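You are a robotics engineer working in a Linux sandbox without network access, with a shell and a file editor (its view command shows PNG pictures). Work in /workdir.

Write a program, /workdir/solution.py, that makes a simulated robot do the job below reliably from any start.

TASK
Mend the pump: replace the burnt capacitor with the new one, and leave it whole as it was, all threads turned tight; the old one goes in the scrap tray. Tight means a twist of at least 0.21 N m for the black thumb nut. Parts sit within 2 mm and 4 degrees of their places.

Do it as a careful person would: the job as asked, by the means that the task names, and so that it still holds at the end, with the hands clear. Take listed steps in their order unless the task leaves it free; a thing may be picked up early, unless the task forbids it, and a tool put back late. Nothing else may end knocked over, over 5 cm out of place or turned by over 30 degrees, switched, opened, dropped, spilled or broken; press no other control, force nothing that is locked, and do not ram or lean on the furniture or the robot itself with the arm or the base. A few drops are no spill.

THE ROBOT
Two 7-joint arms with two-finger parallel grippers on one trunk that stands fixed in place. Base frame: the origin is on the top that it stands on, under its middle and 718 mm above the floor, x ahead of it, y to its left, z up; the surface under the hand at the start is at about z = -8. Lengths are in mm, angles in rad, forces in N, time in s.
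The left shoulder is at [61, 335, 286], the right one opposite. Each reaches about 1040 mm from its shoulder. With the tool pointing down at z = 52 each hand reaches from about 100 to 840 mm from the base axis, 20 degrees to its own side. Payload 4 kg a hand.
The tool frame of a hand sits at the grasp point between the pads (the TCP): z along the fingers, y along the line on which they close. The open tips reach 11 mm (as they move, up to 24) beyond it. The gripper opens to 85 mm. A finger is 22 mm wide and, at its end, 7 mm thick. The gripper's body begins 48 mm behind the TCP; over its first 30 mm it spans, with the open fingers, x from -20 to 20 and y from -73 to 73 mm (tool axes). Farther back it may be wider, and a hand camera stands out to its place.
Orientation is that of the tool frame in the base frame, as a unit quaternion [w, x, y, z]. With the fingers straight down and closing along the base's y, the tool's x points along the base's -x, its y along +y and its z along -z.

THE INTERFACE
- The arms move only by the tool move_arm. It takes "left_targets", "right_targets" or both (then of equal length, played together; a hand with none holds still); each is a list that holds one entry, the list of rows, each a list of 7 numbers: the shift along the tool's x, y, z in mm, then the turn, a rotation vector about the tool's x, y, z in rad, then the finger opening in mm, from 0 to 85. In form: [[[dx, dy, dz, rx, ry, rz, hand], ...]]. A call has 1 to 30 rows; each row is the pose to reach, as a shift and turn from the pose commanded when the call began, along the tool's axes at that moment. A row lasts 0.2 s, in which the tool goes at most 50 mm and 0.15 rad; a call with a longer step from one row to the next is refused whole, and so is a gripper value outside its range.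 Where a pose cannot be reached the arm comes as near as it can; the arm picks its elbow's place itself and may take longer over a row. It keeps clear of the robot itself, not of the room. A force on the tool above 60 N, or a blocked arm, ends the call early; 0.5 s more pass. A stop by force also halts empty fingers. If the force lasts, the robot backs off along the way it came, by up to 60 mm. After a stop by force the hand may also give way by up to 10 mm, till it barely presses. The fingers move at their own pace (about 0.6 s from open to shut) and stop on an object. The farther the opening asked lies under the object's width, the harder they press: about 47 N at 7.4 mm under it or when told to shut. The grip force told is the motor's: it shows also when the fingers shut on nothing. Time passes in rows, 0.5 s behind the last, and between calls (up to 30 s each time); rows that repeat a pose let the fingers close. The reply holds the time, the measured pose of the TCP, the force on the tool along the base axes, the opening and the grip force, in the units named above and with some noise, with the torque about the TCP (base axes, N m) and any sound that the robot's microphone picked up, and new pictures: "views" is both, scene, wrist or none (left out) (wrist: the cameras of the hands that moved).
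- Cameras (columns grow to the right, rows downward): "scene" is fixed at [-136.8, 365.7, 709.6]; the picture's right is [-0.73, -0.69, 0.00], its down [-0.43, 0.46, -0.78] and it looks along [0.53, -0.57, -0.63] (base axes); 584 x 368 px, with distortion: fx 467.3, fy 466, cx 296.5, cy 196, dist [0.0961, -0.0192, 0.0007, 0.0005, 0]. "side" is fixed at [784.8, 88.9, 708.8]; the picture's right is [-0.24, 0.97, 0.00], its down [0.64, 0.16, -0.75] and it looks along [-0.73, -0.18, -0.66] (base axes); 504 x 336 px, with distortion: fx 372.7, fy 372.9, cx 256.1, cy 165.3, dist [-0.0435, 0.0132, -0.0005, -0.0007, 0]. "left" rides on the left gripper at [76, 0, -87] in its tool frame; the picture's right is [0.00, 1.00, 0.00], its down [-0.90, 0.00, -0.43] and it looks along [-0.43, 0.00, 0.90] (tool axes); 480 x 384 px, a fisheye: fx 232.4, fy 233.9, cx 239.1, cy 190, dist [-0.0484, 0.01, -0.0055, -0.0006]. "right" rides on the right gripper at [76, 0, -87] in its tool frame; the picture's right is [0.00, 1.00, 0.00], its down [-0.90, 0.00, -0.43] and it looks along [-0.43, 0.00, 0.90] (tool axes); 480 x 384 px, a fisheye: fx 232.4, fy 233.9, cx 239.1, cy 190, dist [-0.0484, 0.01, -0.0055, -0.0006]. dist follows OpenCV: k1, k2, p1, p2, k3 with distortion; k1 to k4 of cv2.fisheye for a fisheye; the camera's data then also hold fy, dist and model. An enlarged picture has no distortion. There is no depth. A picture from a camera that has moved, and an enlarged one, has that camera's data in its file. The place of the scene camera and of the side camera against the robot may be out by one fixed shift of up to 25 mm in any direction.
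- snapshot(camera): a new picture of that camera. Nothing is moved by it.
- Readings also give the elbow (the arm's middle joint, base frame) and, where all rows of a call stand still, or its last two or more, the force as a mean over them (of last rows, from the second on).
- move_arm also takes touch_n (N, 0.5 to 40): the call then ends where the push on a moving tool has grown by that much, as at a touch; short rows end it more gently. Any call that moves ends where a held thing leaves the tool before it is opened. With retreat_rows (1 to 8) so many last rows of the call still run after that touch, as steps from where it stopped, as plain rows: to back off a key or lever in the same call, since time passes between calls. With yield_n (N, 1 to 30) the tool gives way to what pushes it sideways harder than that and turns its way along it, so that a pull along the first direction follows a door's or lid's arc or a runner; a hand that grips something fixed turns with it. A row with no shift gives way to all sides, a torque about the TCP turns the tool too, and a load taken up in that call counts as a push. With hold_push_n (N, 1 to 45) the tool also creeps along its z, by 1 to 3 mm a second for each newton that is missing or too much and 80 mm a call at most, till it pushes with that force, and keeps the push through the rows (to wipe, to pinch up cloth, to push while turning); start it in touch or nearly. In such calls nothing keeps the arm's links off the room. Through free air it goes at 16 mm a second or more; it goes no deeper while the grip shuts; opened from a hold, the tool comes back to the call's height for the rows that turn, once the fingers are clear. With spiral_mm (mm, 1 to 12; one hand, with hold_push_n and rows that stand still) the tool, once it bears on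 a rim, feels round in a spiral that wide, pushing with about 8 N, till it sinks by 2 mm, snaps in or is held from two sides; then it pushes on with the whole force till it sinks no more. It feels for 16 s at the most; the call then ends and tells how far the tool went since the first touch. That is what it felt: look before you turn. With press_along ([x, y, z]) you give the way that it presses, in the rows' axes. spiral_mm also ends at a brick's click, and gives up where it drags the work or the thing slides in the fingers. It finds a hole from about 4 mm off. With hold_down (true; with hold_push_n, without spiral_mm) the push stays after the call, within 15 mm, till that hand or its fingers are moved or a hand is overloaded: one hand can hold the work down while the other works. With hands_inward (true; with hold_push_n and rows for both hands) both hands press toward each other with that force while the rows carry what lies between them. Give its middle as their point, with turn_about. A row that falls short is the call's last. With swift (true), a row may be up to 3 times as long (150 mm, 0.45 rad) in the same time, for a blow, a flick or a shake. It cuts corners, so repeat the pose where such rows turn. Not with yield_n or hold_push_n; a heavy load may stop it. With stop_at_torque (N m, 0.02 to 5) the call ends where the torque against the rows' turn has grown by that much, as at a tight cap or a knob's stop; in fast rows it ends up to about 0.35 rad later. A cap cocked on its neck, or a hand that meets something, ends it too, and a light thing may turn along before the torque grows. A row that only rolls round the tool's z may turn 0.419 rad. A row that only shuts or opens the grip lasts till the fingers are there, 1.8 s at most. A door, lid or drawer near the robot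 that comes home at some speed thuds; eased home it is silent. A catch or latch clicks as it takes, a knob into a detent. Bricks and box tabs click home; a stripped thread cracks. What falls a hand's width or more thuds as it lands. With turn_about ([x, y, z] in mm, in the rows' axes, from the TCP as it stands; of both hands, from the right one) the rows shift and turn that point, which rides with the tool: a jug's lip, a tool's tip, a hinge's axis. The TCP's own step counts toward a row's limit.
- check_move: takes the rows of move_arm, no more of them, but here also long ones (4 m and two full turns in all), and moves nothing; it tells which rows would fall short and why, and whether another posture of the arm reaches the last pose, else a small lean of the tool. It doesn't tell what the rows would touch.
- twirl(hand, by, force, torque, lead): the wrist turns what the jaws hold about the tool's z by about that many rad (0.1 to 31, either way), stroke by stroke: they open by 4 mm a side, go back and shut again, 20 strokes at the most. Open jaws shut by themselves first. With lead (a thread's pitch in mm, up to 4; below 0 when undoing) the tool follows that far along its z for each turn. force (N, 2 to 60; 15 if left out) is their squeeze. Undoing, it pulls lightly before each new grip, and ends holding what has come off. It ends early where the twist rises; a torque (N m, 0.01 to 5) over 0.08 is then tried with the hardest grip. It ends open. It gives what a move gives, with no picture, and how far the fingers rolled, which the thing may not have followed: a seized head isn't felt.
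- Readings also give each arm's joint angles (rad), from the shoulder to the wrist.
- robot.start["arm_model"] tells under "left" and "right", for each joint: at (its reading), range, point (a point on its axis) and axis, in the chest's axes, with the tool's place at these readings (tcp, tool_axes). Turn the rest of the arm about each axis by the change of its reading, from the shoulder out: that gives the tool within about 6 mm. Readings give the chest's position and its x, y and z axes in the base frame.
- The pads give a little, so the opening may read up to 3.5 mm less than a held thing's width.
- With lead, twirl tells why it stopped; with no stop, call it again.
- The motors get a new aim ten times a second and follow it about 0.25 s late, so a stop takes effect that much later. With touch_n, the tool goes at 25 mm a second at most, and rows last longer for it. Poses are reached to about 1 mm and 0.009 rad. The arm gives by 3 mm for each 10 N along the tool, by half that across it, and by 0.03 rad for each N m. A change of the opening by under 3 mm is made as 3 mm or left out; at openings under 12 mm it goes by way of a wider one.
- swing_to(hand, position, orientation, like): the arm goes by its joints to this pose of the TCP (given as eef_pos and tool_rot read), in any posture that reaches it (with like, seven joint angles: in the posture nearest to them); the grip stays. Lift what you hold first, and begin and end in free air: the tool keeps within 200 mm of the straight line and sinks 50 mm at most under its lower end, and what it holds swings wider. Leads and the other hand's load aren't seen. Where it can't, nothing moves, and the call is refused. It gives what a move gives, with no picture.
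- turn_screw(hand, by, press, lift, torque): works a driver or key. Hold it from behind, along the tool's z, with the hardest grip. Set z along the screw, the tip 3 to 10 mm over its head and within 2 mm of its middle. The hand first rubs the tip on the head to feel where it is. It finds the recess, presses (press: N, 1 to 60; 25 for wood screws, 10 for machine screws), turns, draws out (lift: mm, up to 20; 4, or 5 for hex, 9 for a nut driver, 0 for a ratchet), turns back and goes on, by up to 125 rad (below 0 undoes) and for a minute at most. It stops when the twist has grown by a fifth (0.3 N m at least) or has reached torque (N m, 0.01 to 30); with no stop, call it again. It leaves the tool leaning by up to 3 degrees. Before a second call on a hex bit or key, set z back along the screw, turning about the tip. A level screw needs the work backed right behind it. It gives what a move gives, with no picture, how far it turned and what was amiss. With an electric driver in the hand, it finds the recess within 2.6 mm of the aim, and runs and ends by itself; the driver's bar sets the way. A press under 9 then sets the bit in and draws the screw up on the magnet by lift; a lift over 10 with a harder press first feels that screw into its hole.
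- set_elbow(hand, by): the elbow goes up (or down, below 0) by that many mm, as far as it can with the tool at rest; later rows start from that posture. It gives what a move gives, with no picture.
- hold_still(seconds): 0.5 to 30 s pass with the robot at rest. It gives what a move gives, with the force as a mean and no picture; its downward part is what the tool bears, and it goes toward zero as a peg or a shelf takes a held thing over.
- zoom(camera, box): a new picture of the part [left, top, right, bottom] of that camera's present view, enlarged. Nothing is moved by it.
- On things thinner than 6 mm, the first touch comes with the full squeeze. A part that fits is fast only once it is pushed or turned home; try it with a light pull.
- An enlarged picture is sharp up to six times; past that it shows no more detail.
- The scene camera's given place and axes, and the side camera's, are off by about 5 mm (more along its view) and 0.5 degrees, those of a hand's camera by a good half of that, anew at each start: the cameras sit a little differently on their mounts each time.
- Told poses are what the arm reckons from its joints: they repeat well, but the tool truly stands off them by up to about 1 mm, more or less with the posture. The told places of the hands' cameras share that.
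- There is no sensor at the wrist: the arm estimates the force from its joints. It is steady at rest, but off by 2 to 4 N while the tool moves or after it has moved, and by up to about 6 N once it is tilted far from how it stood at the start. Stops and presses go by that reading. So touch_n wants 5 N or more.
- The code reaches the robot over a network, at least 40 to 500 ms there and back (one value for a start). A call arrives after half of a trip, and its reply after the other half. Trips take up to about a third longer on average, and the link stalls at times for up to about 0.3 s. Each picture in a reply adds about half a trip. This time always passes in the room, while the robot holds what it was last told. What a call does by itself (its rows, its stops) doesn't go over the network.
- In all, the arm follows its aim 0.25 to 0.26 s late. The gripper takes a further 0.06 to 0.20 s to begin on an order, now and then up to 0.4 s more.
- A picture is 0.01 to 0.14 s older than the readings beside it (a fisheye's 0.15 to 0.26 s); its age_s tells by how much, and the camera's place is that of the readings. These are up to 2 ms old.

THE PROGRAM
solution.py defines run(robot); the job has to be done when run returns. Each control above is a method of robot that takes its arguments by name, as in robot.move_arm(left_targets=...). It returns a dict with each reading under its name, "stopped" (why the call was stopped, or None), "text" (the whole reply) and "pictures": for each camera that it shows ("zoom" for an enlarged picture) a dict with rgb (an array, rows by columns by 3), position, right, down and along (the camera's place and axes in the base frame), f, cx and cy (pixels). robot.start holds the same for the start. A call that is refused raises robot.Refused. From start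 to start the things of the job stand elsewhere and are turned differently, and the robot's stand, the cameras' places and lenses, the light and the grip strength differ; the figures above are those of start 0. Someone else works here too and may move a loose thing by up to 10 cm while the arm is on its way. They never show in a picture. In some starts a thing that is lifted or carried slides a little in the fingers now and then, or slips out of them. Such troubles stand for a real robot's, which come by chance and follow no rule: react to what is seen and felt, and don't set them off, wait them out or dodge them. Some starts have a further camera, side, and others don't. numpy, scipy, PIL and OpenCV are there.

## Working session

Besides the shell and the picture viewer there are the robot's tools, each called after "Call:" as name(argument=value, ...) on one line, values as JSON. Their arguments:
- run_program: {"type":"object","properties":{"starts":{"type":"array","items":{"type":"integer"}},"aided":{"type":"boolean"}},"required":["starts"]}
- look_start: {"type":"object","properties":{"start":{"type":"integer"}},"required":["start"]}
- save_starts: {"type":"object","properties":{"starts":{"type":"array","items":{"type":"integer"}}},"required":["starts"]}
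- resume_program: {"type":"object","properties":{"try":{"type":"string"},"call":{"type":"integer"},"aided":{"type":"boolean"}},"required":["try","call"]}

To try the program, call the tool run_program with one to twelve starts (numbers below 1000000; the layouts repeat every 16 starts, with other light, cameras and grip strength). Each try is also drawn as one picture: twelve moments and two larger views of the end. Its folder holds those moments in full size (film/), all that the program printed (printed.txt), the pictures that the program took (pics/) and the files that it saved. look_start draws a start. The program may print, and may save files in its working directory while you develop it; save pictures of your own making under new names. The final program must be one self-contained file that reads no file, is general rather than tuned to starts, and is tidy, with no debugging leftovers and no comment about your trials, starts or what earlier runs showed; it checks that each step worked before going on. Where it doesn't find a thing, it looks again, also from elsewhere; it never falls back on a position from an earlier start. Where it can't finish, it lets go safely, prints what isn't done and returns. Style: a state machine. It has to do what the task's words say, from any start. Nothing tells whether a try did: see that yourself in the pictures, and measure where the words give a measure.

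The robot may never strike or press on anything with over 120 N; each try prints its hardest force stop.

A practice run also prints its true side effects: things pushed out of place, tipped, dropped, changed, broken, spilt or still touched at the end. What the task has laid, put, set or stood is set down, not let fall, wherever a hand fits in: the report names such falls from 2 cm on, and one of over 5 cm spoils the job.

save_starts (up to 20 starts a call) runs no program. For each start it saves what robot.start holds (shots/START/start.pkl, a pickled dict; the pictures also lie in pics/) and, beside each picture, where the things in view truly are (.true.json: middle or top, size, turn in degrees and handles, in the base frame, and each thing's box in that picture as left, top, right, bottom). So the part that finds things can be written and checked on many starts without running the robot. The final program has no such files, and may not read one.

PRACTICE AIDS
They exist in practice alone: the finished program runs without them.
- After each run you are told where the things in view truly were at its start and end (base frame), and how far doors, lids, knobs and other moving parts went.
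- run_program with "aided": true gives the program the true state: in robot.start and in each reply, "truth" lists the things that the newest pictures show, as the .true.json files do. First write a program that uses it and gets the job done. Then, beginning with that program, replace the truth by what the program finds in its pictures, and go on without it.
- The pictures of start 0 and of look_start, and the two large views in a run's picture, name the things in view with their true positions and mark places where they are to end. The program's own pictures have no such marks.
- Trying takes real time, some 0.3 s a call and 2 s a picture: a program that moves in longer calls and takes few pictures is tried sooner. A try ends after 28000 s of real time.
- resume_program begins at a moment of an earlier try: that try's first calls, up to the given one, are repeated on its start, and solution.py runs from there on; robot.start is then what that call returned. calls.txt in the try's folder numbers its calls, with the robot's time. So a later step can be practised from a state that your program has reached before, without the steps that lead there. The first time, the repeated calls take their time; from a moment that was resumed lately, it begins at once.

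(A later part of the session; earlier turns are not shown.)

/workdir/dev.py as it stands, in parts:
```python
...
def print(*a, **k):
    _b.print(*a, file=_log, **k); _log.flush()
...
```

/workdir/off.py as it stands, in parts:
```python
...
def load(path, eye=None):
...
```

```bash
cd /workdir && cat src/40_eye.py src/45_parts.py src/50_see.py src/55_find.py
```

```text
# ---------------------------------------------------------------- cameras

class View:
    """A picture of a hand camera. Its pose is the told one, put right by the eye's calibration."""

    def __init__(self, picture, eye):
        self.rgb, self.eye, self.tool = picture["rgb"], eye, eye.arm.pose
        self.told = frame(picture["position"], picture["along"], picture["right"])
        self.focal = np.array([picture["f"], picture.get("fy", picture["f"])])
        self.centre = np.array([picture["cx"], picture["cy"]])
        self.bend = picture["dist"] if picture.get("model") == "fisheye" else None

    @property
    def pose(self):
        return nudged(self.told, self.eye.correction)

    def within(self, T):
        """The same view, with its place given in the frame T."""
        view = copy.copy(self)
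        view.told = inverse(T) @ self.told
        return view

    def project(self, points, camera=None):
        p = apply(inverse(self.pose if camera is None else camera), points)
        if self.bend is None:
            return self.centre + self.focal * p[..., :2] / np.maximum(p[..., 2:], 1e-3)
        off = np.hypot(p[..., :1], p[..., 1:2]) + 1e-9
        angle = np.minimum(np.arctan2(off, p[..., 2:]), 1.4)
        return self.centre + self.focal * p[..., :2] / off * angle * np.polyval([*self.bend[::-1], 1], angle ** 2)

    def rays(self, pixels):
        p = (np.asarray(pixels, float) - self.centre) / self.focal
        if self.bend is not None:
            bent = angle = np.linalg.norm(p, axis=-1, keepdims=True) + 1e-9
            for _ in range(6):
                angle = bent / np.polyval([*self.bend[::-1], 1], angle ** 2)
            p = p / bent * np.tan(angle)
        return unit(np.concatenate([p, np.ones_like(p[..., :1])], -1)) @ self.pose[:3, :3].T

    def at_height(self, pixels, z):
        rays, origin = self.rays(pixels), self.pose[:3, 3]
        return origin + rays * (z - origin[2]) / rays[..., 2:]


class Eye:
    def __init__(self, arm, picture):
        self.arm, self.correction = arm, np.zeros(6)
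        self.first = View(picture, self)
        self.mount = inverse(arm.pose) @ self.first.told

    def look(self):
        return View(self.arm.rig.call("snapshot", camera=self.arm.name)["pictures"][self.arm.name], self)

    def zoom(self, point, radius):
        """An enlarged picture of the ball of that radius round the point."""
        camera = nudged(self.arm.pose @ self.mount, self.correction)
        middle = self.first.project(point, camera)
        half = np.clip(self.first.focal[0] * radius / np.linalg.norm(point - camera[:3, 3]), 25, 130)
        size = np.array(self.first.rgb.shape[1::-1])
        middle = np.clip(middle, half, size - half)
        box = [int(round(v)) for v in (*(middle - half), *(middle + half))]
        return View(self.arm.rig.call("zoom", camera=self.arm.name, box=box)["pictures"]["zoom"], self)



# ---------------------------------------------------------------- the parts, in mm at size 1

# The frames of the pump, the cover and the nut coincide when all is assembled: the origin lies where the stud
# leaves the cover, and x points at the pump's brass end. A capacitor's origin lies between its blades, x goes
# from one blade to the other and z points at its top.
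PUMP_HEIGHT, STUD_HEIGHT = 183.0, 9.0
COVER_LENGTH, COVER_WIDTH, COVER_HEIGHT, COVER_MIDDLE = 94.6, 56.2, 63.0, -23.6
NUT_HEIGHT, NUT_WIDTH, NUT_BORE = 16.6, 28.5, 6.2
NUT_TEETH = 14.8, 13.3, 10.9                         # outer and inner radius, height
CAN_LENGTH, CAN_RADIUS = 48.3, 14.8
BLADE_LENGTH, BLADE_WIDTH, BLADE_GAP = 10.3, 5.8, 11.8
SOCKET, BOARD = np.array([-42.1, 0.0, -57.8]), np.array([-24.0, 0.0, -57.8])
BOARD_LENGTH, BOARD_WIDTH = 87.5, 49.2
LEAFLET_WIDTH, LEAFLET_LEAN = 402.0, math.radians(30)
SIGN = np.array([(-43.5, 11.77, 0), (-30.9, -11.23, 0), (-56.1, -11.23, 0)])

# Boxes (middle, three half sizes) and cylinders (one end, the other end, radius) that contain each thing.
CAN_SHAPE = [((0, 0, 0), (0, 0, CAN_LENGTH), CAN_RADIUS), ((0, 0, -BLADE_LENGTH), (0, 0, 0), 6)]
SHAPES = {
    "pump": [((-122, 0, -115), (78, 0, -115), 49), ((78, 0, -115), (101, 0, -115), 17),
             ((62, 0, -115), (62, 0, -55), 17), ((-2, 0, -179), (75, 54, 4)), ((-10, 0, -165), (50, 30, 18)),
             ((COVER_MIDDLE, 0, -67), (48, 28, 10))],
    "stud": [((0, 0, -57), (0, 0, STUD_HEIGHT), 3)],
    "cover": [((COVER_MIDDLE, 0, -COVER_HEIGHT / 2), (COVER_LENGTH / 2, COVER_WIDTH / 2, COVER_HEIGHT / 2))],
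    "nut": [((0, 0, 0), (0, 0, NUT_HEIGHT), 15)],
    "old": CAN_SHAPE,
    "new": CAN_SHAPE,
    "tray": [((0, 0, 13), (50, 50, 13))],
    "block": [((0, 0, 4), (35, 35, 4)), ((0, 0, 0), (0, 0, 21), 16)],
    "leaflet": [((0, 80, 150), (222, 80, 158))],
}


def solids_of(name, T, size):
    return [rod(*apply(T, np.multiply(part[:2], size)), part[2] * size) if len(part) == 3
            else Solid(T @ pose(np.multiply(part[0], size)), *np.multiply(part[1], size)) for part in SHAPES[name]]


def balls_of(name, T, size):
    """Balls (x, y, z, radius) that fill the thing."""
    grid = (np.mgrid[-72:25:12, -18:19:12, -55:50:8].reshape(3, -1).T if name == "cover"
            else np.outer(np.arange(-9, 48, 4), Z)) * size
    depth = -np.min([solid.distance(grid) for solid in solids_of(name, np.eye(4), size)], axis=0)
    keep = (depth > 4) & (depth < 16)
    return np.c_[apply(T, grid[keep]), depth[keep]]


def can_points(size):
    """The capacitor's body, from the rim of its foot to the rim of its top."""
    return size * np.vstack([ring(CAN_RADIUS - 0.8), ring(CAN_RADIUS, 1.0), ring(CAN_RADIUS, CAN_LENGTH - 1.8),
                             ring(CAN_RADIUS - 1.35, CAN_LENGTH)])


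def reversed_can(T, size):
    return T @ shift(z=CAN_LENGTH * size) @ spin(math.pi * X)


def blade_points(size):
    return [size * np.vstack([oblong(x * X + z * Z, 0.9, BLADE_WIDTH) for z in (0, -BLADE_LENGTH)])
            for x in (-BLADE_GAP / 2, BLADE_GAP / 2)]


def cover_faces(size):
    """The cover's top with its rounded corners, the sign on it and the hole for the stud."""
    top = oblong(COVER_MIDDLE * X, COVER_LENGTH - 6, COVER_WIDTH - 6)[:, None] + ring(3, n=16)
    return [size * top.reshape(-1, 3), size * SIGN, size * ring(4.1)]


def slot_points(size):
    """The brass rims of the two slots in the board."""
    return [size * oblong(SOCKET + x * X, 4.5, 9.6) for x in (-BLADE_GAP / 2, BLADE_GAP / 2)]


# ---------------------------------------------------------------- reading pictures

def sample(image, pixels):
    """The picture's values at the pixels, NaN outside it."""
    places = np.reshape(np.float32(pixels), (-1, *np.shape(pixels)[-2:]))
    return cv2.remap(image, places, None, cv2.INTER_LINEAR, borderValue=np.nan).reshape(np.shape(pixels)[:-1])


def shades(view, blur=1.0):
    return np.moveaxis(cv2.GaussianBlur(view.rgb.astype(np.float32), (0, 0), blur), -1, 0)


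def lightness(view, blur=1.0):
    return np.log(shades(view, blur).mean(0) + 8)


def darkness(view):
    return -lightness(view)


def whiteness(view):
    return np.log(shades(view, 0.8).min(0) + 40)


def yellowness(view):
    r, g, b = shades(view)
    return 2 * (np.minimum(r, g) - b) / (np.maximum(r, g) + 20)


def redness(view):
    r, g, b = shades(view, 0.8)
    return 2.5 * (r - g) / (r + g + b + 30)


def brownness(view):
    r, g, b = shades(view, 0.8)
    return 4 * np.minimum(r - b, 2 * (g - b)) / (r + g + b + 30)


def outlines(mask, least):
    """The outer outlines of the mask's patches that cover at least so many pixels."""
    found = cv2.findContours(mask.astype(np.uint8), cv2.RETR_LIST, cv2.CHAIN_APPROX_SIMPLE)[0]
    return [outline for outline in found if -cv2.contourArea(outline, oriented=True) >= least]


def steps(image, starts, normals, reach, signed=True):
    """Along each normal, the offset and size of the picture's steepest fall (or rise) within reach (pixels)."""
    offsets = np.arange(-reach - 1.0, reach + 1.1, 0.5)
    profile = sample(image, starts[:, None] + offsets[:, None] * normals[:, None])
    fall = np.nan_to_num(profile[:, :-2] - profile[:, 2:])
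    fall = fall if signed else np.abs(fall)
    best = fall[:, 1:-1].argmax(1) + 1
    before, peak, after = (fall[np.arange(len(fall)), best + k] for k in (-1, 0, 1))
    fine = np.clip(0.5 * (after - before) / np.maximum(2 * peak - before - after, 1e-6), -1, 1)
    return offsets[best + 1] + 0.5 * fine, peak


def warning_signs(view):
    """The corners (pixels) of each yellow warning triangle."""
    yellow, (red, _, blue) = yellowness(view), shades(view)
    signs = []
    for outline in (outline for level in (0.66, 0.44, 0.9, 0.28) for outline in outlines(yellow > level, 300)):
        hull = cv2.convexHull(outline)
        corners = cv2.approxPolyDP(hull, 0.06 * cv2.arcLength(hull, True), True)[:, 0].astype(float)
        if len(corners) != 3 or any(np.linalg.norm((sign - corners).mean(0)) < 8 for sign in signs):
            continue
        area = np.linalg.det(corners[1:] - corners[0]) / 2
        if not 0.8 < cv2.contourArea(outline) / abs(area) < 1.35:
            continue
        corners = corners[::int(np.sign(area))]
        for reach in (5, 2):
            sides = []
            for a, b in zip(corners, np.roll(corners, -1, 0)):
                along = a + np.linspace(0.12, 0.88, 30)[:, None] * (b - a)
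                normal = np.tile(unit(b - a)[::-1] * [1, -1], (30, 1))
                edge = along + steps(-blue / np.maximum(red, 1), along, normal, reach)[0][:, None] * normal
                dx, dy, x, y = cv2.fitLine(edge.astype(np.float32), cv2.DIST_HUBER, 0.4, 0.01, 0.001).ravel()
                sides.append([dy, -dx, y * dx - x * dy])
            corners = np.cross(np.roll(sides, 1, 0), sides)
            corners = corners[:, :2] / corners[:, 2:]
        signs.append(corners)
    return signs


def silhouette(view, T, points, count=90):
    """Points of a convex body that lie evenly along its outline in the picture, and the outward normals there."""
    pixels = view.project(apply(T, points))
    hull = cv2.convexHull(pixels.astype(np.float32), returnPoints=False).ravel()
    ahead = np.roll(hull, -1)
    edges = pixels[ahead] - pixels[hull]
    lengths = np.linalg.norm(edges, axis=1) + 1e-9
    ends = np.cumsum(lengths)
    marks = (np.arange(count) + 0.5) / count * ends[-1]
    k = np.searchsorted(ends, marks)
    rest = ((ends[k] - marks) / lengths[k])[:, None]
    return points[hull[k]] * rest + points[ahead[k]] * (1 - rest), unit(edges[k])[:, ::-1] * [1, -1]


def edge_scores(slopes, pixels, normals, signed=True):
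    """How plainly (up to 1) the picture has edges with these normals at these pixels, as a mean over the last axis."""
    dx, dy = (np.nan_to_num(sample(slope, pixels)) for slope in slopes)
    across, along = -dx * normals[:, 0] - dy * normals[:, 1], dy * normals[:, 0] - dx * normals[:, 1]
    plain = (np.maximum(across, 0) if signed else np.abs(across)) - 0.5 * np.abs(along)
    return (np.maximum(plain, 0) / (np.abs(plain) + 0.03)).mean(-1)


def convex_edges(view, T, parts, counts):
    return map(np.vstack, zip(*(silhouette(view, T, part, count) for part, count in zip(parts, counts))))


def board_edges(view, T, size, slots=True):
    parts = [size * oblong(BOARD, BOARD_LENGTH, BOARD_WIDTH), *slot_points(size) * slots]
    points, normals = convex_edges(view, T, parts, (90, 90, 90))
    return points, np.r_[normals[:90], -normals[90:]]


def can_edges(view, T, size):
    body, height = can_points(size), apply(inverse(T), view.pose[:3, 3])[2]
    ends = [body[:40]] * int(height < -5) + [body[-40:]] * int(height > CAN_LENGTH * size + 5)
    return convex_edges(view, T, [body, *ends], (90, 40))


def cover_edges(view, T, size):
    return convex_edges(view, T, cover_faces(size), (120, 45, 25))


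def nut_edges(view, T, size):
    """The bore, the toothed top, and the near side of the teeth's lower end."""
    corners = size * np.stack([ring(NUT_TEETH[0], NUT_HEIGHT, 24)[::2], ring(NUT_TEETH[1], NUT_HEIGHT, 24)[1::2]], 1).reshape(-1, 3)
    sides = np.repeat(np.roll(corners, -1, 0) - corners, 3, 0)
    top = np.repeat(corners, 3, 0) + sides * np.tile([0.22, 0.5, 0.78], 24)[:, None]
    near = (np.cross(sides, Z) * unit(apply(inverse(T), view.pose[:3, 3]) - top)).sum(1) > 0.5
    points, sides = np.r_[top, top[near] - NUT_TEETH[2] * size * Z], np.r_[sides, sides[near]]
    normals = unit(view.project(apply(T, points + 0.1 * sides)) - view.project(apply(T, points)))[:, ::-1] * [1, -1]
    return map(np.vstack, zip((points, normals), silhouette(view, T, size * ring(NUT_BORE / 2, NUT_HEIGHT), 30)))


# For each thing: its edges in a view (points, and normals in the picture), the quality in which they show, and
# whether the normals always point to the darker side.
EDGES = {
    "socket": (board_edges, whiteness, True),
    "board": (functools.partial(board_edges, slots=False), whiteness, True),
    "cover": (cover_edges, whiteness, False),
    "nut": (nut_edges, lambda view: 1.5 * lightness(view, 1.3), False),
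    "new": (can_edges, whiteness, False),
    "old": (can_edges, lightness, False),
}


class EdgeFit:
    """Moves a thing from the pose T until its edges lie on those in the views.

    spread says how far it may be off along and about the axes of the pivot, or else its own."""

    def __init__(self, name, views, T, size, spread, pivot=None):
        self.edges, quality, self.signed = EDGES[name]
        self.views, self.size, self.spread = views, size, np.array(spread, float)
        self.pivot = T if pivot is None else pivot
        self.offset = inverse(self.pivot) @ T
        self.cameras, self.images = [view.pose for view in views], [quality(view) for view in views]
        self.slopes = [np.gradient(cv2.GaussianBlur(image, (0, 0), 1.2))[::-1] for image in self.images]
        self.scales = [view.focal[0] / np.linalg.norm((T - view.pose)[:3, 3]) for view in views]

    def pose(self, x):
        return nudged(self.pivot, x[:6] * self.spread) @ self.offset

    def pixels(self, x, k, points):
        """Each view but the first may also be out of place by a millimetre or two."""
        play = 1.5 * x[3 + 3 * k:6 + 3 * k] * bool(k)
        return self.views[k].project(apply(self.pose(x), points) + play, self.cameras[k])

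    def matches(self, x, k, reach, slack):
        """The edge points in view k, their normals, where they belong and how surely."""
        points, normals = self.edges(self.views[k], self.pose(x), self.size)
        pixels = self.pixels(x, k, points)
        if reach:
            offsets, falls = steps(self.images[k], pixels, normals, reach, self.signed)
            return points, normals, pixels + offsets[:, None] * normals, np.clip(falls / 0.05, 0, 1)
        slack *= self.scales[k]
        shifts = np.mgrid[-slack:slack:2, -slack:slack:2].reshape(2, -1).T
        scores = edge_scores(self.slopes[k], pixels + shifts[:, None], normals, self.signed)
        return points, normals, pixels + shifts[scores.argmax()], np.ones(len(points))

    def settle(self, start, slack):
        x = np.r_[start, np.zeros(3 * len(self.views) - 3)]
        for reach in (None, 8, 5, 3, 2, 2):
            points, *rest = zip(*(self.matches(x, k, reach, slack) for k in range(len(self.views))))
            normals, wanted, weights = map(np.concatenate, rest)

            def misses(x):
                return ((np.vstack([self.pixels(x, *each) for each in enumerate(points)]) - wanted) * normals).sum(1)

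            J = (np.array([misses(x + d) for d in np.eye(len(x)) * 1e-4]) - misses(x)).T * 1e4
            for _ in range(4):
                miss = misses(x)
                w = 0.1 * weights / (1 + (miss / (0.3 * reach)) ** 2) if reach else 0.1 * weights
                x = x - np.linalg.solve(J.T @ (J * w[:, None]) + np.eye(len(x)), J.T @ (w * miss) + x * bool(reach))
        return float(np.mean(np.exp(-misses(x) ** 2) * weights)), tuple(x[:6])

    def best(self, slack):
        """The pose, which may look slack mm off at first, and how much of the edges was found (0 to 1)."""
        found, x = self.settle(np.zeros(6), slack)
        starts = qmc.Halton(6, scramble=False)
        for count, width in ((30, 1.7), (12, 0.8), (8, 0.3)):
            found, x = max((found, x), *(self.settle(x + width * (2 * start - 1), slack) for start in starts.random(count)))
        return self.pose(np.array(x)), found


def sign_near(view, T, size):
    """The corners, in the order of SIGN, of the warning sign that looks most like that of a cover at T, or None."""
    expected = view.project(apply(T, SIGN * size))
    signs = [np.roll(corners, k, 0) for corners in warning_signs(view) for k in range(3)]
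    return min(signs, key=lambda corners: np.linalg.norm(corners - expected), default=None)


def fit_sign(view, corners, T, size, spread):
    """The cover's pose near T that puts its warning sign on these corners, and the miss in pixels."""
    def misses(x):
        return np.r_[(view.project(apply(nudged(T, x * spread), SIGN * size)) - corners).ravel(), 0.4 * x]

    step = least_squares(misses, np.zeros(6)).x
    return nudged(T, step * spread), np.linalg.norm(misses(step))


def level_cover(view, height, size, doubt):
    """The pose of a cover in view that stands upright with its top near this height, or None."""
    slopes = np.gradient(lightness(view, 2.5))[::-1]
    top = size * oblong(COVER_MIDDLE * X, COVER_LENGTH, COVER_WIDTH)
    best, cover = 0.2, None
    for corners in (np.roll(corners, k, 0) for corners in warning_signs(view) for k in range(3)):
        places = view.at_height(corners, height)
        T = upright(places.mean(0), bearing(places[1] - places[2])) @ pose(-SIGN.mean(0) * size)
        T, miss = fit_sign(view, corners, T, size, np.array([30, 30, doubt, 0.004, 0.004, 0.5]))
        points, normals = silhouette(view, T, top)
        score = edge_scores(slopes, view.project(apply(T, points)), normals, signed=False)
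        if miss < 3 and score > best:
            best, cover = score, T
    return cover


def calibrate(eye, sights, cover, size):
    """Finds the camera's true mount, the cover's pose and its size from (view, sign corners) pairs.

    The arm's own errors shift a whole picture, so the sign's shape counts for more than its place."""
    scales = np.array([3, 3, 3, 0.005, 0.005, 0.005])

    def misses(x):
        eye.correction = x[5:] * scales
        sign = apply(upright(x[:3], x[3]), SIGN * x[4])
        off = np.array([view.project(sign) - corners for view, corners in sights])
        common = off.mean(1, keepdims=True)
        return np.r_[(off - common).ravel() / 0.3, common.ravel() / 1.5, x[5:], (x[4] - size) / 0.02]

    x = least_squares(misses, np.r_[cover[:3, 3], bearing(cover[:3, 0]), size, np.zeros(6)], loss="soft_l1").x
    return upright(x[:3], x[3]), x[4], np.median(np.abs(misses(x)))


def fit_blades(views, T, size):
    """The capacitor's pose, rolled so that its blades lie on edges, and how plain those are (0 to 1).

    The blades mirror their surroundings, so an edge counts whichever side of it is the brighter."""
    rolls, shifts = np.radians(np.arange(-90, 90)), np.mgrid[-3:3.1:0.75, -3:3.1:0.75].reshape(2, -1).T
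    scores = np.zeros(len(rolls))
    for view in views:
        body = EdgeFit("new", [view], T, size, [2, 2, 2, 0.01, 0.01, 1e-4]).best(3)[0]
        slopes = np.gradient(lightness(view, 1.0))[::-1]
        for i, roll in enumerate(rolls):
            rolled = body @ spin(roll * Z)
            points, normals = convex_edges(view, rolled, blade_points(size), (40, 40))
            scores[i] += edge_scores(slopes, view.project(apply(rolled, points)) + shifts[:, None], normals, False).max()
    scores = ndimage.gaussian_filter1d(scores / len(views), 1.0, mode="wrap")
    return T @ spin(rolls[scores.argmax()] * Z), scores.max()


# ---------------------------------------------------------------- searching wide pictures

# What each thing shows from above: the quality by which a patch of it stands out; that patch's middle, length and
# width, and how much of that oblong it fills; and the radius that a close look has to take in.
Look = collections.namedtuple("Look", "quality middle length width fill radius")
LOOKS = {
    "cover": Look(yellowness, SIGN.mean(0), 23, 20, 0.55, 50),
    "pump": Look(whiteness, BOARD, BOARD_LENGTH, BOARD_WIDTH, 0.84, 60),
    "nut": Look(darkness, NUT_HEIGHT * Z, NUT_BORE, NUT_BORE, 0.84, 30),
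    "new": Look(whiteness, 23 * Z, 52, 30, 0.84, 45),
    "old": Look(brownness, 23 * Z, 52, 30, 0.84, 45),
    "tray": Look(redness, 21 * Z, 102, 92, 0.84, 130),
    "block": Look(brownness, 9 * Z, 66, 66, 0.84, 60),
}


def patches(view, look, height, size):
    """The patches (x, y, yaw) with that look that stand out of the picture, once for each level that shows them."""
    image, found = look.quality(view), []
    for level in np.arange(*np.percentile(image, [20, 99.99]), 0.04):
        for outline in outlines(image > level, 12):
            points = np.float32(view.at_height(outline[:, 0], height)[:, :2])
            middle, sides, angle = cv2.minAreaRect(points)
            if (np.abs(np.log(np.sort(sides) / (look.width, look.length) / size + 1e-9)).max() < 0.22
                    and abs(cv2.contourArea(points) / np.prod(sides) - look.fill) <= 0.16):
                found.append((*middle, math.radians(angle + 90 * (sides[1] > sides[0]))))
    return np.reshape(found, (-1, 3))


def candidates(votes, height, radius):
    """Groups each view's patches into poses, and tells how plain each is; those that views agree on count most."""
    weights = np.concatenate([[(np.linalg.norm(own[:, :2] - vote[:2], axis=1) < 0.8 * radius).sum() ** -0.5 for vote in own]
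                              for own in votes])
    votes, found = np.vstack(votes), []
    while weights.any() and len(found) < 8:
        near = (np.linalg.norm(votes[:, None, :2] - votes[:, :2], axis=-1) < radius) * weights
        group = near[near.sum(1).argmax()]
        yaw = np.angle(np.exp(4j * votes[:, 2]) @ group) / 4
        yaw += math.pi / 2 * (np.cos(2 * (votes[:, 2] - yaw)) @ group < 0)
        found.append((upright([*group @ votes[:, :2] / group.sum(), height], yaw), group.sum()))
        weights = weights * (group == 0)
    return found


def landmarks(views):
    """Places in space that two of the views show alike."""
    sift, seen, places = cv2.SIFT_create(contrastThreshold=0.03), [], [np.zeros((0, 3))]
    for view in views:
        keys, looks = sift.detectAndCompute(cv2.cvtColor(view.rgb, cv2.COLOR_RGB2GRAY), None)
        if len(keys) > 1:
            seen.append((view.pose[:3, 3], view.rays([key.pt for key in keys]), looks))
    for (a, a_rays, a_looks), (b, b_rays, b_looks) in itertools.combinations(seen, 2):
        pairs = [(m.queryIdx, m.trainIdx) for m, n in cv2.BFMatcher().knnMatch(a_looks, b_looks, k=2)
                 if m.distance < 0.85 * n.distance]
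        i, k = np.reshape(pairs, (-1, 2)).astype(int).T
        u, v = a_rays[i], b_rays[k]
        normal = np.cross(u, v)
        square = (normal ** 2).sum(1) + 1e-9
        s, t = ((np.cross(b - a, w) * normal).sum(1) / square for w in (v, u))
        p, q = a + s[:, None] * u, b + t[:, None] * v
        places.append((p + q)[(square > 0.02) & (np.minimum(s, t) > 120) & (np.linalg.norm(p - q, axis=1) < 9)] / 2)
    return np.vstack(places)


def find_leaflet(points, table):
    """The pose of the middle of the leaflet's foot (z runs up its face) if enough of the points lie on it, or None."""
    most, leaflet = 20, None
    for yaw in np.radians(np.arange(0, 360, 2)) if len(points) else ():
        T = upright(table * Z, yaw)
        along, depth, height = apply(inverse(T), points).T
        foot = depth - height * math.tan(LEAFLET_LEAN)
        near = (np.abs(foot[:, None] - foot) < 9) & (np.abs(along[:, None] - along) < 0.7 * LEAFLET_WIDTH)
        group = near[near.sum(1).argmax()]
        if group.sum() > most:
            middle = np.percentile(along[group], [2, 98]).mean()
            most, leaflet = group.sum(), T @ shift(middle, foot[group].mean()) @ spin(-LEAFLET_LEAN * X)
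    return leaflet
```

```bash
cd /workdir && cat dev.py go.py mk.py lg.sh; cat t/sum.py t/pm.py; ls runs | tail -30
```

```text
# ---- development only
import pickle, time, os, builtins as _b
np.set_printoptions(precision=2, suppress=True, linewidth=220)
_log = open('log.txt', 'w')
def print(*a, **k):
    _b.print(*a, file=_log, **k); _log.flush()
TRUTH = {}; DEV = {'job': None, 'state': '', 'n': 0, 'pic': 0}
def _note(r):
    t = r.get('truth')
    if t:
        for a in (t['things'] if isinstance(t, dict) else t):
            if 'centre' in a: TRUTH[a['name']] = a
_call = Rig.call
def _logged(self, control, **k):
    try:
        r = _call(self, control, **k)
    except Exception as e:
        print('  REFUSED', control, e); raise
    _note(r); DEV['n'] += 1
    h = k.get('hand') or ('left' if 'left_targets' in k else 'right' if 'right_targets' in k else None)
    R = self.readings
    opts = {a: round(b, 2) if isinstance(b, float) else b for a, b in k.items() if 'targets' not in a and a not in ('hand', 'position', 'orientation', 'like')}
    if h and control != 'check_move':
        n = len(k.get(h + '_targets', [[]])[0])
        extra = [l for l in r['text'].split('\n') if not (l.strip().startswith(('left_', 'right_', 'chest', 'clock')) or 'joints allow' in l)]
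        print(f"  #{DEV['n']} {control} {h} n={n} {opts or ''} t={R['clock']} p={R[h+'_eef_pos']} q={np.round(R[h+'_joint angles'],2).tolist()} F={R[h+'_wrist_force']} M={R[h+'_moment']} w={R[h+'_grip_width']}/{R[h+'_finger_force']} {' | '.join(extra)}")
    elif control == 'check_move':
        print(f"  #{DEV['n']} check_move {h}", r['text'].replace('\n', ' | '))
    return r
Rig.call = _logged
def keep(name, v, **more):
    cv2.imwrite(name + '.png', v.rgb[:, :, ::-1])
    d = {k: x for k, x in v.__dict__.items() if k in ('tool', 'told', 'focal', 'centre', 'bend')}
    a = v.eye.arm; j = DEV['job']
    d.update(hand=a.name, correction=v.eye.correction.copy(), mount=v.eye.mount, width=a.width, joints=a.joints, holds=a.holds, grasp=a.grasp,
             other_tool=a.other.pose, other_joints=a.other.joints, other_width=a.other.width, other_holds=a.other.holds, other_grasp=a.other.grasp,
             table=a.rig.table, truth=dict(TRUTH), **more)
    if j: d.update(size=j.size, places=dict(j.places))
    pickle.dump(d, open(name + '.pkl', 'wb'))
    return v
def _kept(f, kind):
    def g(self, *a, **k):
        v = f(self, *a, **k); name = f"v{DEV['n']:03d}_{DEV['state']}_{kind}{self.arm.name[0]}"
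        print('  picture', name)
        return keep(name, v)
    return g
Eye.zoom = _kept(Eye.zoom, 'z'); Eye.look = _kept(Eye.look, 'f')
_fb = fit_blades
def fit_blades(views, T, size):
    r = _fb(views, T, size); print('    blades %.2f' % r[1], 'roll %.0f' % math.degrees(turn_vector((inverse(T) @ r[0])[:3, :3])[2]))
    return r
def save_job(job, state):
    d = dict(size=job.size, places=job.places, footprints=job.footprints, table=job.rig.table, solids={k: [(s.to_own, s.half) for s in v] for k, v in job.rig.solids.items()},
             main=job.main.name, state=state, more={k: getattr(job, k) for k in ('fitted', 'done', 'failures', 'misses')}, arms=[(a.opening, a.holds, a.grasp, a.held_width, a.load, a.aim, a.eye.correction) for a in job.rig.arms])
    pickle.dump(d, open(f"job{DEV['n']:03d}_{state}.pk", 'wb'))
def load_job(robot):
    import base64, zlib
    st, d = pickle.loads(zlib.decompress(base64.b64decode(SAVED)))
    class R:
        start = st
        def __getattr__(self, k): return getattr(robot, k)
    job = DEV['job'] = Job(R()); rig = job.rig
    rig.readings.update(robot.start); rig.call('hold_still', seconds=0.5)
    job.size, job.places, job.footprints, rig.table = d['size'], d['places'], d['footprints'], d['table']
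    rig.solids = {k: [Solid(inverse(a), *h) for a, h in v] for k, v in d['solids'].items()}
    job.main, job.helper = rig.arms if d['main'] == 'left' else rig.arms[::-1]
    for a, v in zip(rig.arms, d['arms']):
        a.opening, a.holds, a.grasp, a.held_width, a.load, a.aim, a.eye.correction = v
    for k, v in d.get('more', {}).items(): setattr(job, k, v)
    DEV['resume'] = d['state']
    return job


def instrument(job):
    import traceback
    DEV['job'] = job
    def wrap_state(name):
        f = getattr(job, name)
        def g():
            DEV['state'] = name
            print(f"== {name} #{DEV['n']} t={job.rig.readings['clock']} main={job.main.name} size={job.size:.3f} table={job.rig.table:.1f} cpu={time.process_time():.0f}")
            save_job(job, name)
            try:
                return f()
            except Trouble as e:
                where = [x.name for x in traceback.extract_tb(e.__traceback__)][1:]
                print('!! TROUBLE', name, e, where); _b.print(f"{name}#{DEV['n']}: {e}")
                raise
            finally:
                for k, T in job.places.items():
                    if k not in seen or np.abs(seen[k] - T).max() > 0.01:
                        seen[k] = T.copy(); print('   place', k, T[:3, 3], 'x', T[:3, 0], 'z', T[:3, 2])
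        setattr(job, name, g)
    seen = {}
    for name in STATES:
        if hasattr(job, name): wrap_state(name)
    def fit(name, views, T, *a, f=job.fit, **k):
        r = f(name, views, T, *a, **k); D = inverse(T) @ r[0]
        print('    fit', name, len(views), 'found %.2f' % r[1], 'moved', (r[0] - T)[:3, 3], 'turned', np.degrees(turn_vector(D[:3, :3])))
        return r
    job.fit = fit
    return job

STATES = '''survey measure unscrew park_nut check_tray press_home park_cover pull_old scrap_old pick_old pick_new relay_new hand_over check_blades plug_in
take_cover fit_cover take_nut start_nut tighten finish recover give_up inspect'''.split()

def run(robot):
    import traceback
    try:
        if 'SAVED' in globals():
            job = instrument(load_job(robot)); job.work(DEV['resume'])
        else:
            st = dict(robot.start); st['pictures'] = {k: v for k, v in st['pictures'].items() if k in HANDS}
            pickle.dump(st, open('start.pk', 'wb')); _note(robot.start)
            instrument(Job(robot)).work()
    except Exception:
        print(traceback.format_exc()); _b.print(traceback.format_exc()[-600:])
    j = DEV['job']; _b.print('END', DEV['state'], j.rig.readings['clock'], j.main.name)
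# mk.py SCRIPT [RUNFOLDER JOBFILE] -> solution.py
import sys, glob, pickle, base64, zlib, numpy as np
txt = ''.join(open(f).read() for f in sorted(glob.glob('src/*.py'))) + open('dev.py').read()
if len(sys.argv) > 2:
    folder, jobf = sys.argv[2], sys.argv[3]
    s = int(folder.rstrip('/').split('start')[-1])
    try:
        st = pickle.load(open(f'{folder}/start.pk', 'rb'))
    except FileNotFoundError:
        st = pickle.load(open(f'shots/{s}/start.pkl', 'rb'))
    st = dict(st); st['pictures'] = {k: dict(v, rgb=np.zeros_like(v['rgb'])) for k, v in st['pictures'].items() if k in ('left', 'right')}
    job = pickle.load(open(glob.glob(f'{folder}/job*{jobf}*.pk')[0], 'rb'))
    txt += f"SAVED = {base64.b64encode(zlib.compress(pickle.dumps((st, job)))).decode()!r}\n"
txt += open(sys.argv[1]).read()
open('solution.py', 'w').write(txt)
#!/bin/bash
# lg.sh RUN FROM_PATTERN NLINES
grep -m1 -A${3:-40} -- "$2" runs/$1/log.txt | sed -E 's/ q=\[[^]]*\]//; s/The call ended early: //; s/move_arm //' | cut -c1-${W:-260}
import sys,re,glob
# per run: pecks in plug_in and fit_cover, lowest fit scores per state
for r in sorted(f for p in sys.argv[1:] for f in glob.glob(f'runs/{p}')):
    st='';pk={};low={};tw=[]
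    for l in open(r+'/log.txt'):
        if l.startswith('== '): st=l.split()[1]
        if "'touch_n': 12}" in l and st in('plug_in','fit_cover'): pk[st]=pk.get(st,0)+1
        if 'heard: snap' in l: pk['snap']=st
        m=re.match(r'\s+fit (\w+) \d found ([\d.]+)',l)
        if m: low[st+':'+m[1]]=max(low.get(st+':'+m[1],0),float(m[2]))
        if 'twirl' in l and st=='tighten' and 'stopped' in l: tw.append(re.search(r'rolled: ([-\d.]+)',l)[1]+('!' if 'hard' in l else ''))
    print(r[5:],pk,{k:v for k,v in low.items() if v<0.56},tw)
import sys,glob,pickle
for r in sys.argv[2:]:
    last=None
    for f in sorted(glob.glob(f'runs/{r}/v*.pkl')):
        t=pickle.load(open(f,'rb'))['truth'].get(sys.argv[1])
        if t and (t['centre'],t['yaw'],t.get('tilt'))!=last: last=(t['centre'],t['yaw'],t.get('tilt')); print(f.split('/')[-1],*last)
015_start40
016_start30
017_start31
018_start38
019_start40
020_start28
020_start33
020_start36
020_start39
020_start41
020_start42
020_start43
020_start44
020_start45
020_start46
020_start47
020_start48
021_start41
022_start49
022_start50
022_start51
022_start52
022_start53
022_start54
022_start55
022_start56
022_start57
022_start58
022_start59
022_start64
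```

```bash
cd /workdir && cat runs/022_start50/printed.txt; grep -n "== \|TROUBLE" runs/022_start50/log.txt | cut -c1-200; python3 - <<'E'
import pickle,glob
f=sorted(glob.glob('runs/022_start50/v*.pkl'))[-1]
print(list(pickle.load(open(f,'rb'))['truth']))
E
```

```text
take_cover#233: the left hand has no proper hold of the cover
take_cover#237: the cover is not where it was
END finish 817.7 left
1:== survey #0 t=0.0 main=left size=1.000 table=0.0 cpu=1
34:== measure #23 t=38.8 main=left size=1.000 table=-5.0 cpu=5
84:== unscrew #67 t=128.7 main=left size=0.960 table=-1.3 cpu=23
122:== park_nut #94 t=301.4 main=left size=0.960 table=-1.3 cpu=27
132:== take_cover #102 t=322.8 main=left size=0.960 table=-1.3 cpu=27
148:== park_cover #113 t=340.7 main=left size=0.960 table=-1.3 cpu=27
155:== pull_old #118 t=352.4 main=left size=0.960 table=-1.3 cpu=28
181:== scrap_old #139 t=392.4 main=left size=0.960 table=-1.3 cpu=31
193:== check_tray #148 t=409.2 main=left size=0.960 table=-1.3 cpu=31
198:== pick_new #151 t=411.7 main=left size=0.960 table=-1.3 cpu=31
227:== hand_over #167 t=450.2 main=left size=0.960 table=-1.3 cpu=40
248:== check_blades #181 t=479.8 main=left size=0.960 table=-1.3 cpu=45
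259:== plug_in #187 t=484.9 main=left size=0.960 table=-1.3 cpu=54
295:== press_home #215 t=539.3 main=left size=0.960 table=-1.3 cpu=57
307:== take_cover #226 t=554.5 main=left size=0.960 table=-1.3 cpu=57
315:!! TROUBLE take_cover the left hand has no proper hold of the cover ['take_cover', 'take']
318:== recover #233 t=564.9 main=left size=0.960 table=-1.3 cpu=57
321:== take_cover #235 t=568.9 main=left size=0.960 table=-1.3 cpu=57
325:!! TROUBLE take_cover the cover is not where it was ['take_cover', 'see_cover', 'see']
327:== recover #237 t=569.8 main=left size=0.960 table=-1.3 cpu=58
333:== take_cover #241 t=574.8 main=left size=0.960 table=-1.3 cpu=59
344:== fit_cover #250 t=586.4 main=left size=0.960 table=-1.3 cpu=59
368:== take_nut #265 t=607.5 main=left size=0.960 table=-1.3 cpu=61
380:== start_nut #274 t=621.0 main=left size=0.960 table=-1.3 cpu=63
404:== tighten #289 t=646.5 main=left size=0.960 table=-1.3 cpu=65
433:== finish #310 t=808.4 main=left size=0.960 table=-1.3 cpu=67
['blue water pump', 'grey terminal cover', 'new capacitor', 'black thumb nut', 'water pump leaflet', 'spares block', 'scrap tray', 'red side cutters', 'red side cutters handle', 'work cloth', 'emery paper', 'orange side cutters', 'orange side cutters handle', 'burnt capacitor', 'slot wedge', 'cotton thread', 'ball bearing', 'part wound stator']
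```

```bash
cd /workdir && cat runs/022_start56/printed.txt; grep -n "== \|TROUBLE" runs/022_start56/log.txt | cut -c1-200; cat runs/022_start51/printed.txt; grep -n "== \|TROUBLE" runs/022_start51/log.txt | cut -c1-200
```

```text
pick_new#149: the right arm has no free way
take_cover#220: the right hand finds no room there
take_cover#232: the left hand has no proper hold of the cover
take_cover#236: the cover is not where it was
tighten#311: the nut is not to be seen on the stud
tighten#326: the nut is not to be seen on the stud
END finish 954.7 left
1:== survey #0 t=0.0 main=left size=1.000 table=0.0 cpu=1
36:== measure #25 t=45.6 main=left size=1.000 table=-5.0 cpu=5
82:== unscrew #65 t=112.1 main=left size=1.016 table=1.0 cpu=7
105:== park_nut #78 t=294.6 main=left size=1.016 table=1.0 cpu=11
112:== take_cover #83 t=307.9 main=left size=1.016 table=1.0 cpu=11
127:== park_cover #93 t=324.8 main=left size=1.016 table=1.0 cpu=11
134:== pull_old #98 t=334.1 main=left size=1.016 table=1.0 cpu=12
160:== scrap_old #119 t=373.8 main=left size=1.016 table=1.0 cpu=14
173:== check_tray #129 t=395.2 main=left size=1.016 table=1.0 cpu=16
186:== pick_new #140 t=424.7 main=left size=1.016 table=1.0 cpu=17
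200:!! TROUBLE pick_new the right arm has no free way ['pick_new', 'pick', 'travel', 'way']
203:== recover #149 t=453.5 main=left size=1.016 table=1.0 cpu=23
204:== pick_new #149 t=453.5 main=right size=1.016 table=1.0 cpu=23
233:== hand_over #165 t=491.6 main=right size=1.016 table=1.0 cpu=33
256:== check_blades #181 t=526.4 main=right size=1.016 table=1.0 cpu=38
267:== plug_in #187 t=532.1 main=right size=1.016 table=1.0 cpu=46
293:== press_home #205 t=572.3 main=right size=1.016 table=1.0 cpu=50
307:== take_cover #218 t=591.9 main=right size=1.016 table=1.0 cpu=50
310:!! TROUBLE take_cover the right hand finds no room there ['take_cover', 'grasps', 'ranked']
313:== recover #220 t=593.7 main=right size=1.016 table=1.0 cpu=50
314:== take_cover #220 t=593.7 main=left size=1.016 table=1.0 cpu=50
327:!! TROUBLE take_cover the left hand has no proper hold of the cover ['take_cover', 'take']
330:== recover #232 t=620.0 main=left size=1.016 table=1.0 cpu=50
333:== take_cover #234 t=623.2 main=left size=1.016 table=1.0 cpu=50
337:!! TROUBLE take_cover the cover is not where it was ['take_cover', 'see_cover', 'see']
339:== recover #236 t=624.1 main=left size=1.016 table=1.0 cpu=51
345:== take_cover #240 t=628.6 main=left size=1.016 table=1.0 cpu=51
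357:== fit_cover #250 t=642.0 main=left size=1.016 table=1.0 cpu=52
380:== take_nut #264 t=667.1 main=left size=1.016 table=1.0 cpu=54
392:== start_nut #273 t=680.9 main=left size=1.016 table=1.0 cpu=56
418:== tighten #290 t=712.1 main=left size=1.016 table=1.0 cpu=58
442:!! TROUBLE tighten the nut is not to be seen on the stud ['tighten', 'turn_nut', 'reach_nut', 'nut_height']
449:== recover #311 t=873.3 main=left size=1.016 table=1.0 cpu=60
450:== tighten #311 t=873.3 main=left size=1.016 table=1.0 cpu=60
468:!! TROUBLE tighten the nut is not to be seen on the stud ['tighten', 'nut_height']
475:== recover #326 t=911.5 main=left size=1.016 table=1.0 cpu=61
476:== tighten #326 t=911.5 main=left size=1.016 table=1.0 cpu=61
497:== finish #339 t=945.1 main=left size=1.016 table=1.0 cpu=62
hand_over#180: the new capacitor is not to be seen in the helping hand
recover#188: something is in the way of the new
recover#193: something is in the way of the new
recover#197: something is in the way of the new
recover#201: something is in the way of the new
press_home#281: the new capacitor does not go home
press_home#294: the new capacitor does not go home
press_home#307: the new capacitor does not go home
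press_home#321: the new capacitor does not go home
fit_cover#398: the cover does not go in
END finish 1050.1 left
1:== survey #0 t=0.0 main=left size=1.000 table=0.0 cpu=1
35:== measure #24 t=48.6 main=left size=1.000 table=-5.0 cpu=5
87:== unscrew #70 t=132.5 main=left size=0.999 table=-6.4 cpu=8
123:== park_nut #95 t=298.4 main=left size=0.999 table=-6.4 cpu=12
130:== take_cover #100 t=310.9 main=left size=0.999 table=-6.4 cpu=12
147:== park_cover #112 t=331.2 main=left size=0.999 table=-6.4 cpu=12
154:== pull_old #117 t=341.2 main=left size=0.999 table=-6.4 cpu=13
180:== scrap_old #138 t=379.8 main=left size=0.999 table=-6.4 cpu=15
192:== check_tray #147 t=398.8 main=left size=0.999 table=-6.4 cpu=15
199:== pick_new #152 t=407.0 main=left size=0.999 table=-6.4 cpu=16
230:== hand_over #170 t=447.0 main=left size=0.999 table=-6.4 cpu=26
246:!! TROUBLE hand_over the new capacitor is not to be seen in the helping hand ['hand_over']
248:== recover #180 t=471.3 main=left size=0.999 table=-6.4 cpu=31
260:!! TROUBLE recover something is in the way of the new ['recover', 'park', 'lower']
262:== recover #188 t=492.3 main=left size=0.999 table=-6.4 cpu=33
271:!! TROUBLE recover something is in the way of the new ['recover', 'park', 'lower']
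273:== recover #193 t=502.4 main=left size=0.999 table=-6.4 cpu=36
281:!! TROUBLE recover something is in the way of the new ['recover', 'park', 'lower']
283:== recover #197 t=510.2 main=left size=0.999 table=-6.4 cpu=39
291:!! TROUBLE recover something is in the way of the new ['recover', 'park', 'lower']
293:== recover #201 t=517.3 main=left size=0.999 table=-6.4 cpu=41
298:== relay_new #202 t=517.3 main=left size=0.999 table=-6.4 cpu=43
306:== pick_new #208 t=536.6 main=left size=0.999 table=-6.4 cpu=48
331:== hand_over #220 t=556.6 main=left size=0.999 table=-6.4 cpu=57
354:== check_blades #236 t=587.3 main=left size=0.999 table=-6.4 cpu=61
365:== plug_in #242 t=591.9 main=left size=0.999 table=-6.4 cpu=69
399:== press_home #268 t=639.0 main=left size=0.999 table=-6.4 cpu=72
413:!! TROUBLE press_home the new capacitor does not go home ['press_home']
415:== recover #281 t=655.8 main=left size=0.999 table=-6.4 cpu=72
416:== press_home #281 t=655.8 main=left size=0.999 table=-6.4 cpu=72
430:!! TROUBLE press_home the new capacitor does not go home ['press_home']
432:== recover #294 t=672.6 main=left size=0.999 table=-6.4 cpu=72
433:== press_home #294 t=672.6 main=left size=0.999 table=-6.4 cpu=72
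447:!! TROUBLE press_home the new capacitor does not go home ['press_home']
449:== recover #307 t=689.5 main=left size=0.999 table=-6.4 cpu=72
450:== press_home #307 t=689.5 main=left size=0.999 table=-6.4 cpu=72
465:!! TROUBLE press_home the new capacitor does not go home ['press_home']
467:== recover #321 t=712.0 main=left size=0.999 table=-6.4 cpu=72
468:== press_home #321 t=712.0 main=left size=0.999 table=-6.4 cpu=72
481:== take_cover #333 t=732.1 main=left size=0.999 table=-6.4 cpu=72
492:== fit_cover #342 t=744.5 main=left size=0.999 table=-6.4 cpu=72
553:!! TROUBLE fit_cover the cover does not go in ['fit_cover', 'seat']
558:== recover #398 t=812.9 main=left size=0.999 table=-6.4 cpu=75
566:== fit_cover #402 t=818.1 main=left size=0.999 table=-6.4 cpu=76
590:== take_nut #417 t=839.0 main=left size=0.999 table=-6.4 cpu=78
602:== start_nut #426 t=852.3 main=left size=0.999 table=-6.4 cpu=80
626:== tighten #441 t=877.2 main=left size=0.999 table=-6.4 cpu=82
655:== finish #462 t=1039.9 main=left size=0.999 table=-6.4 cpu=84
```

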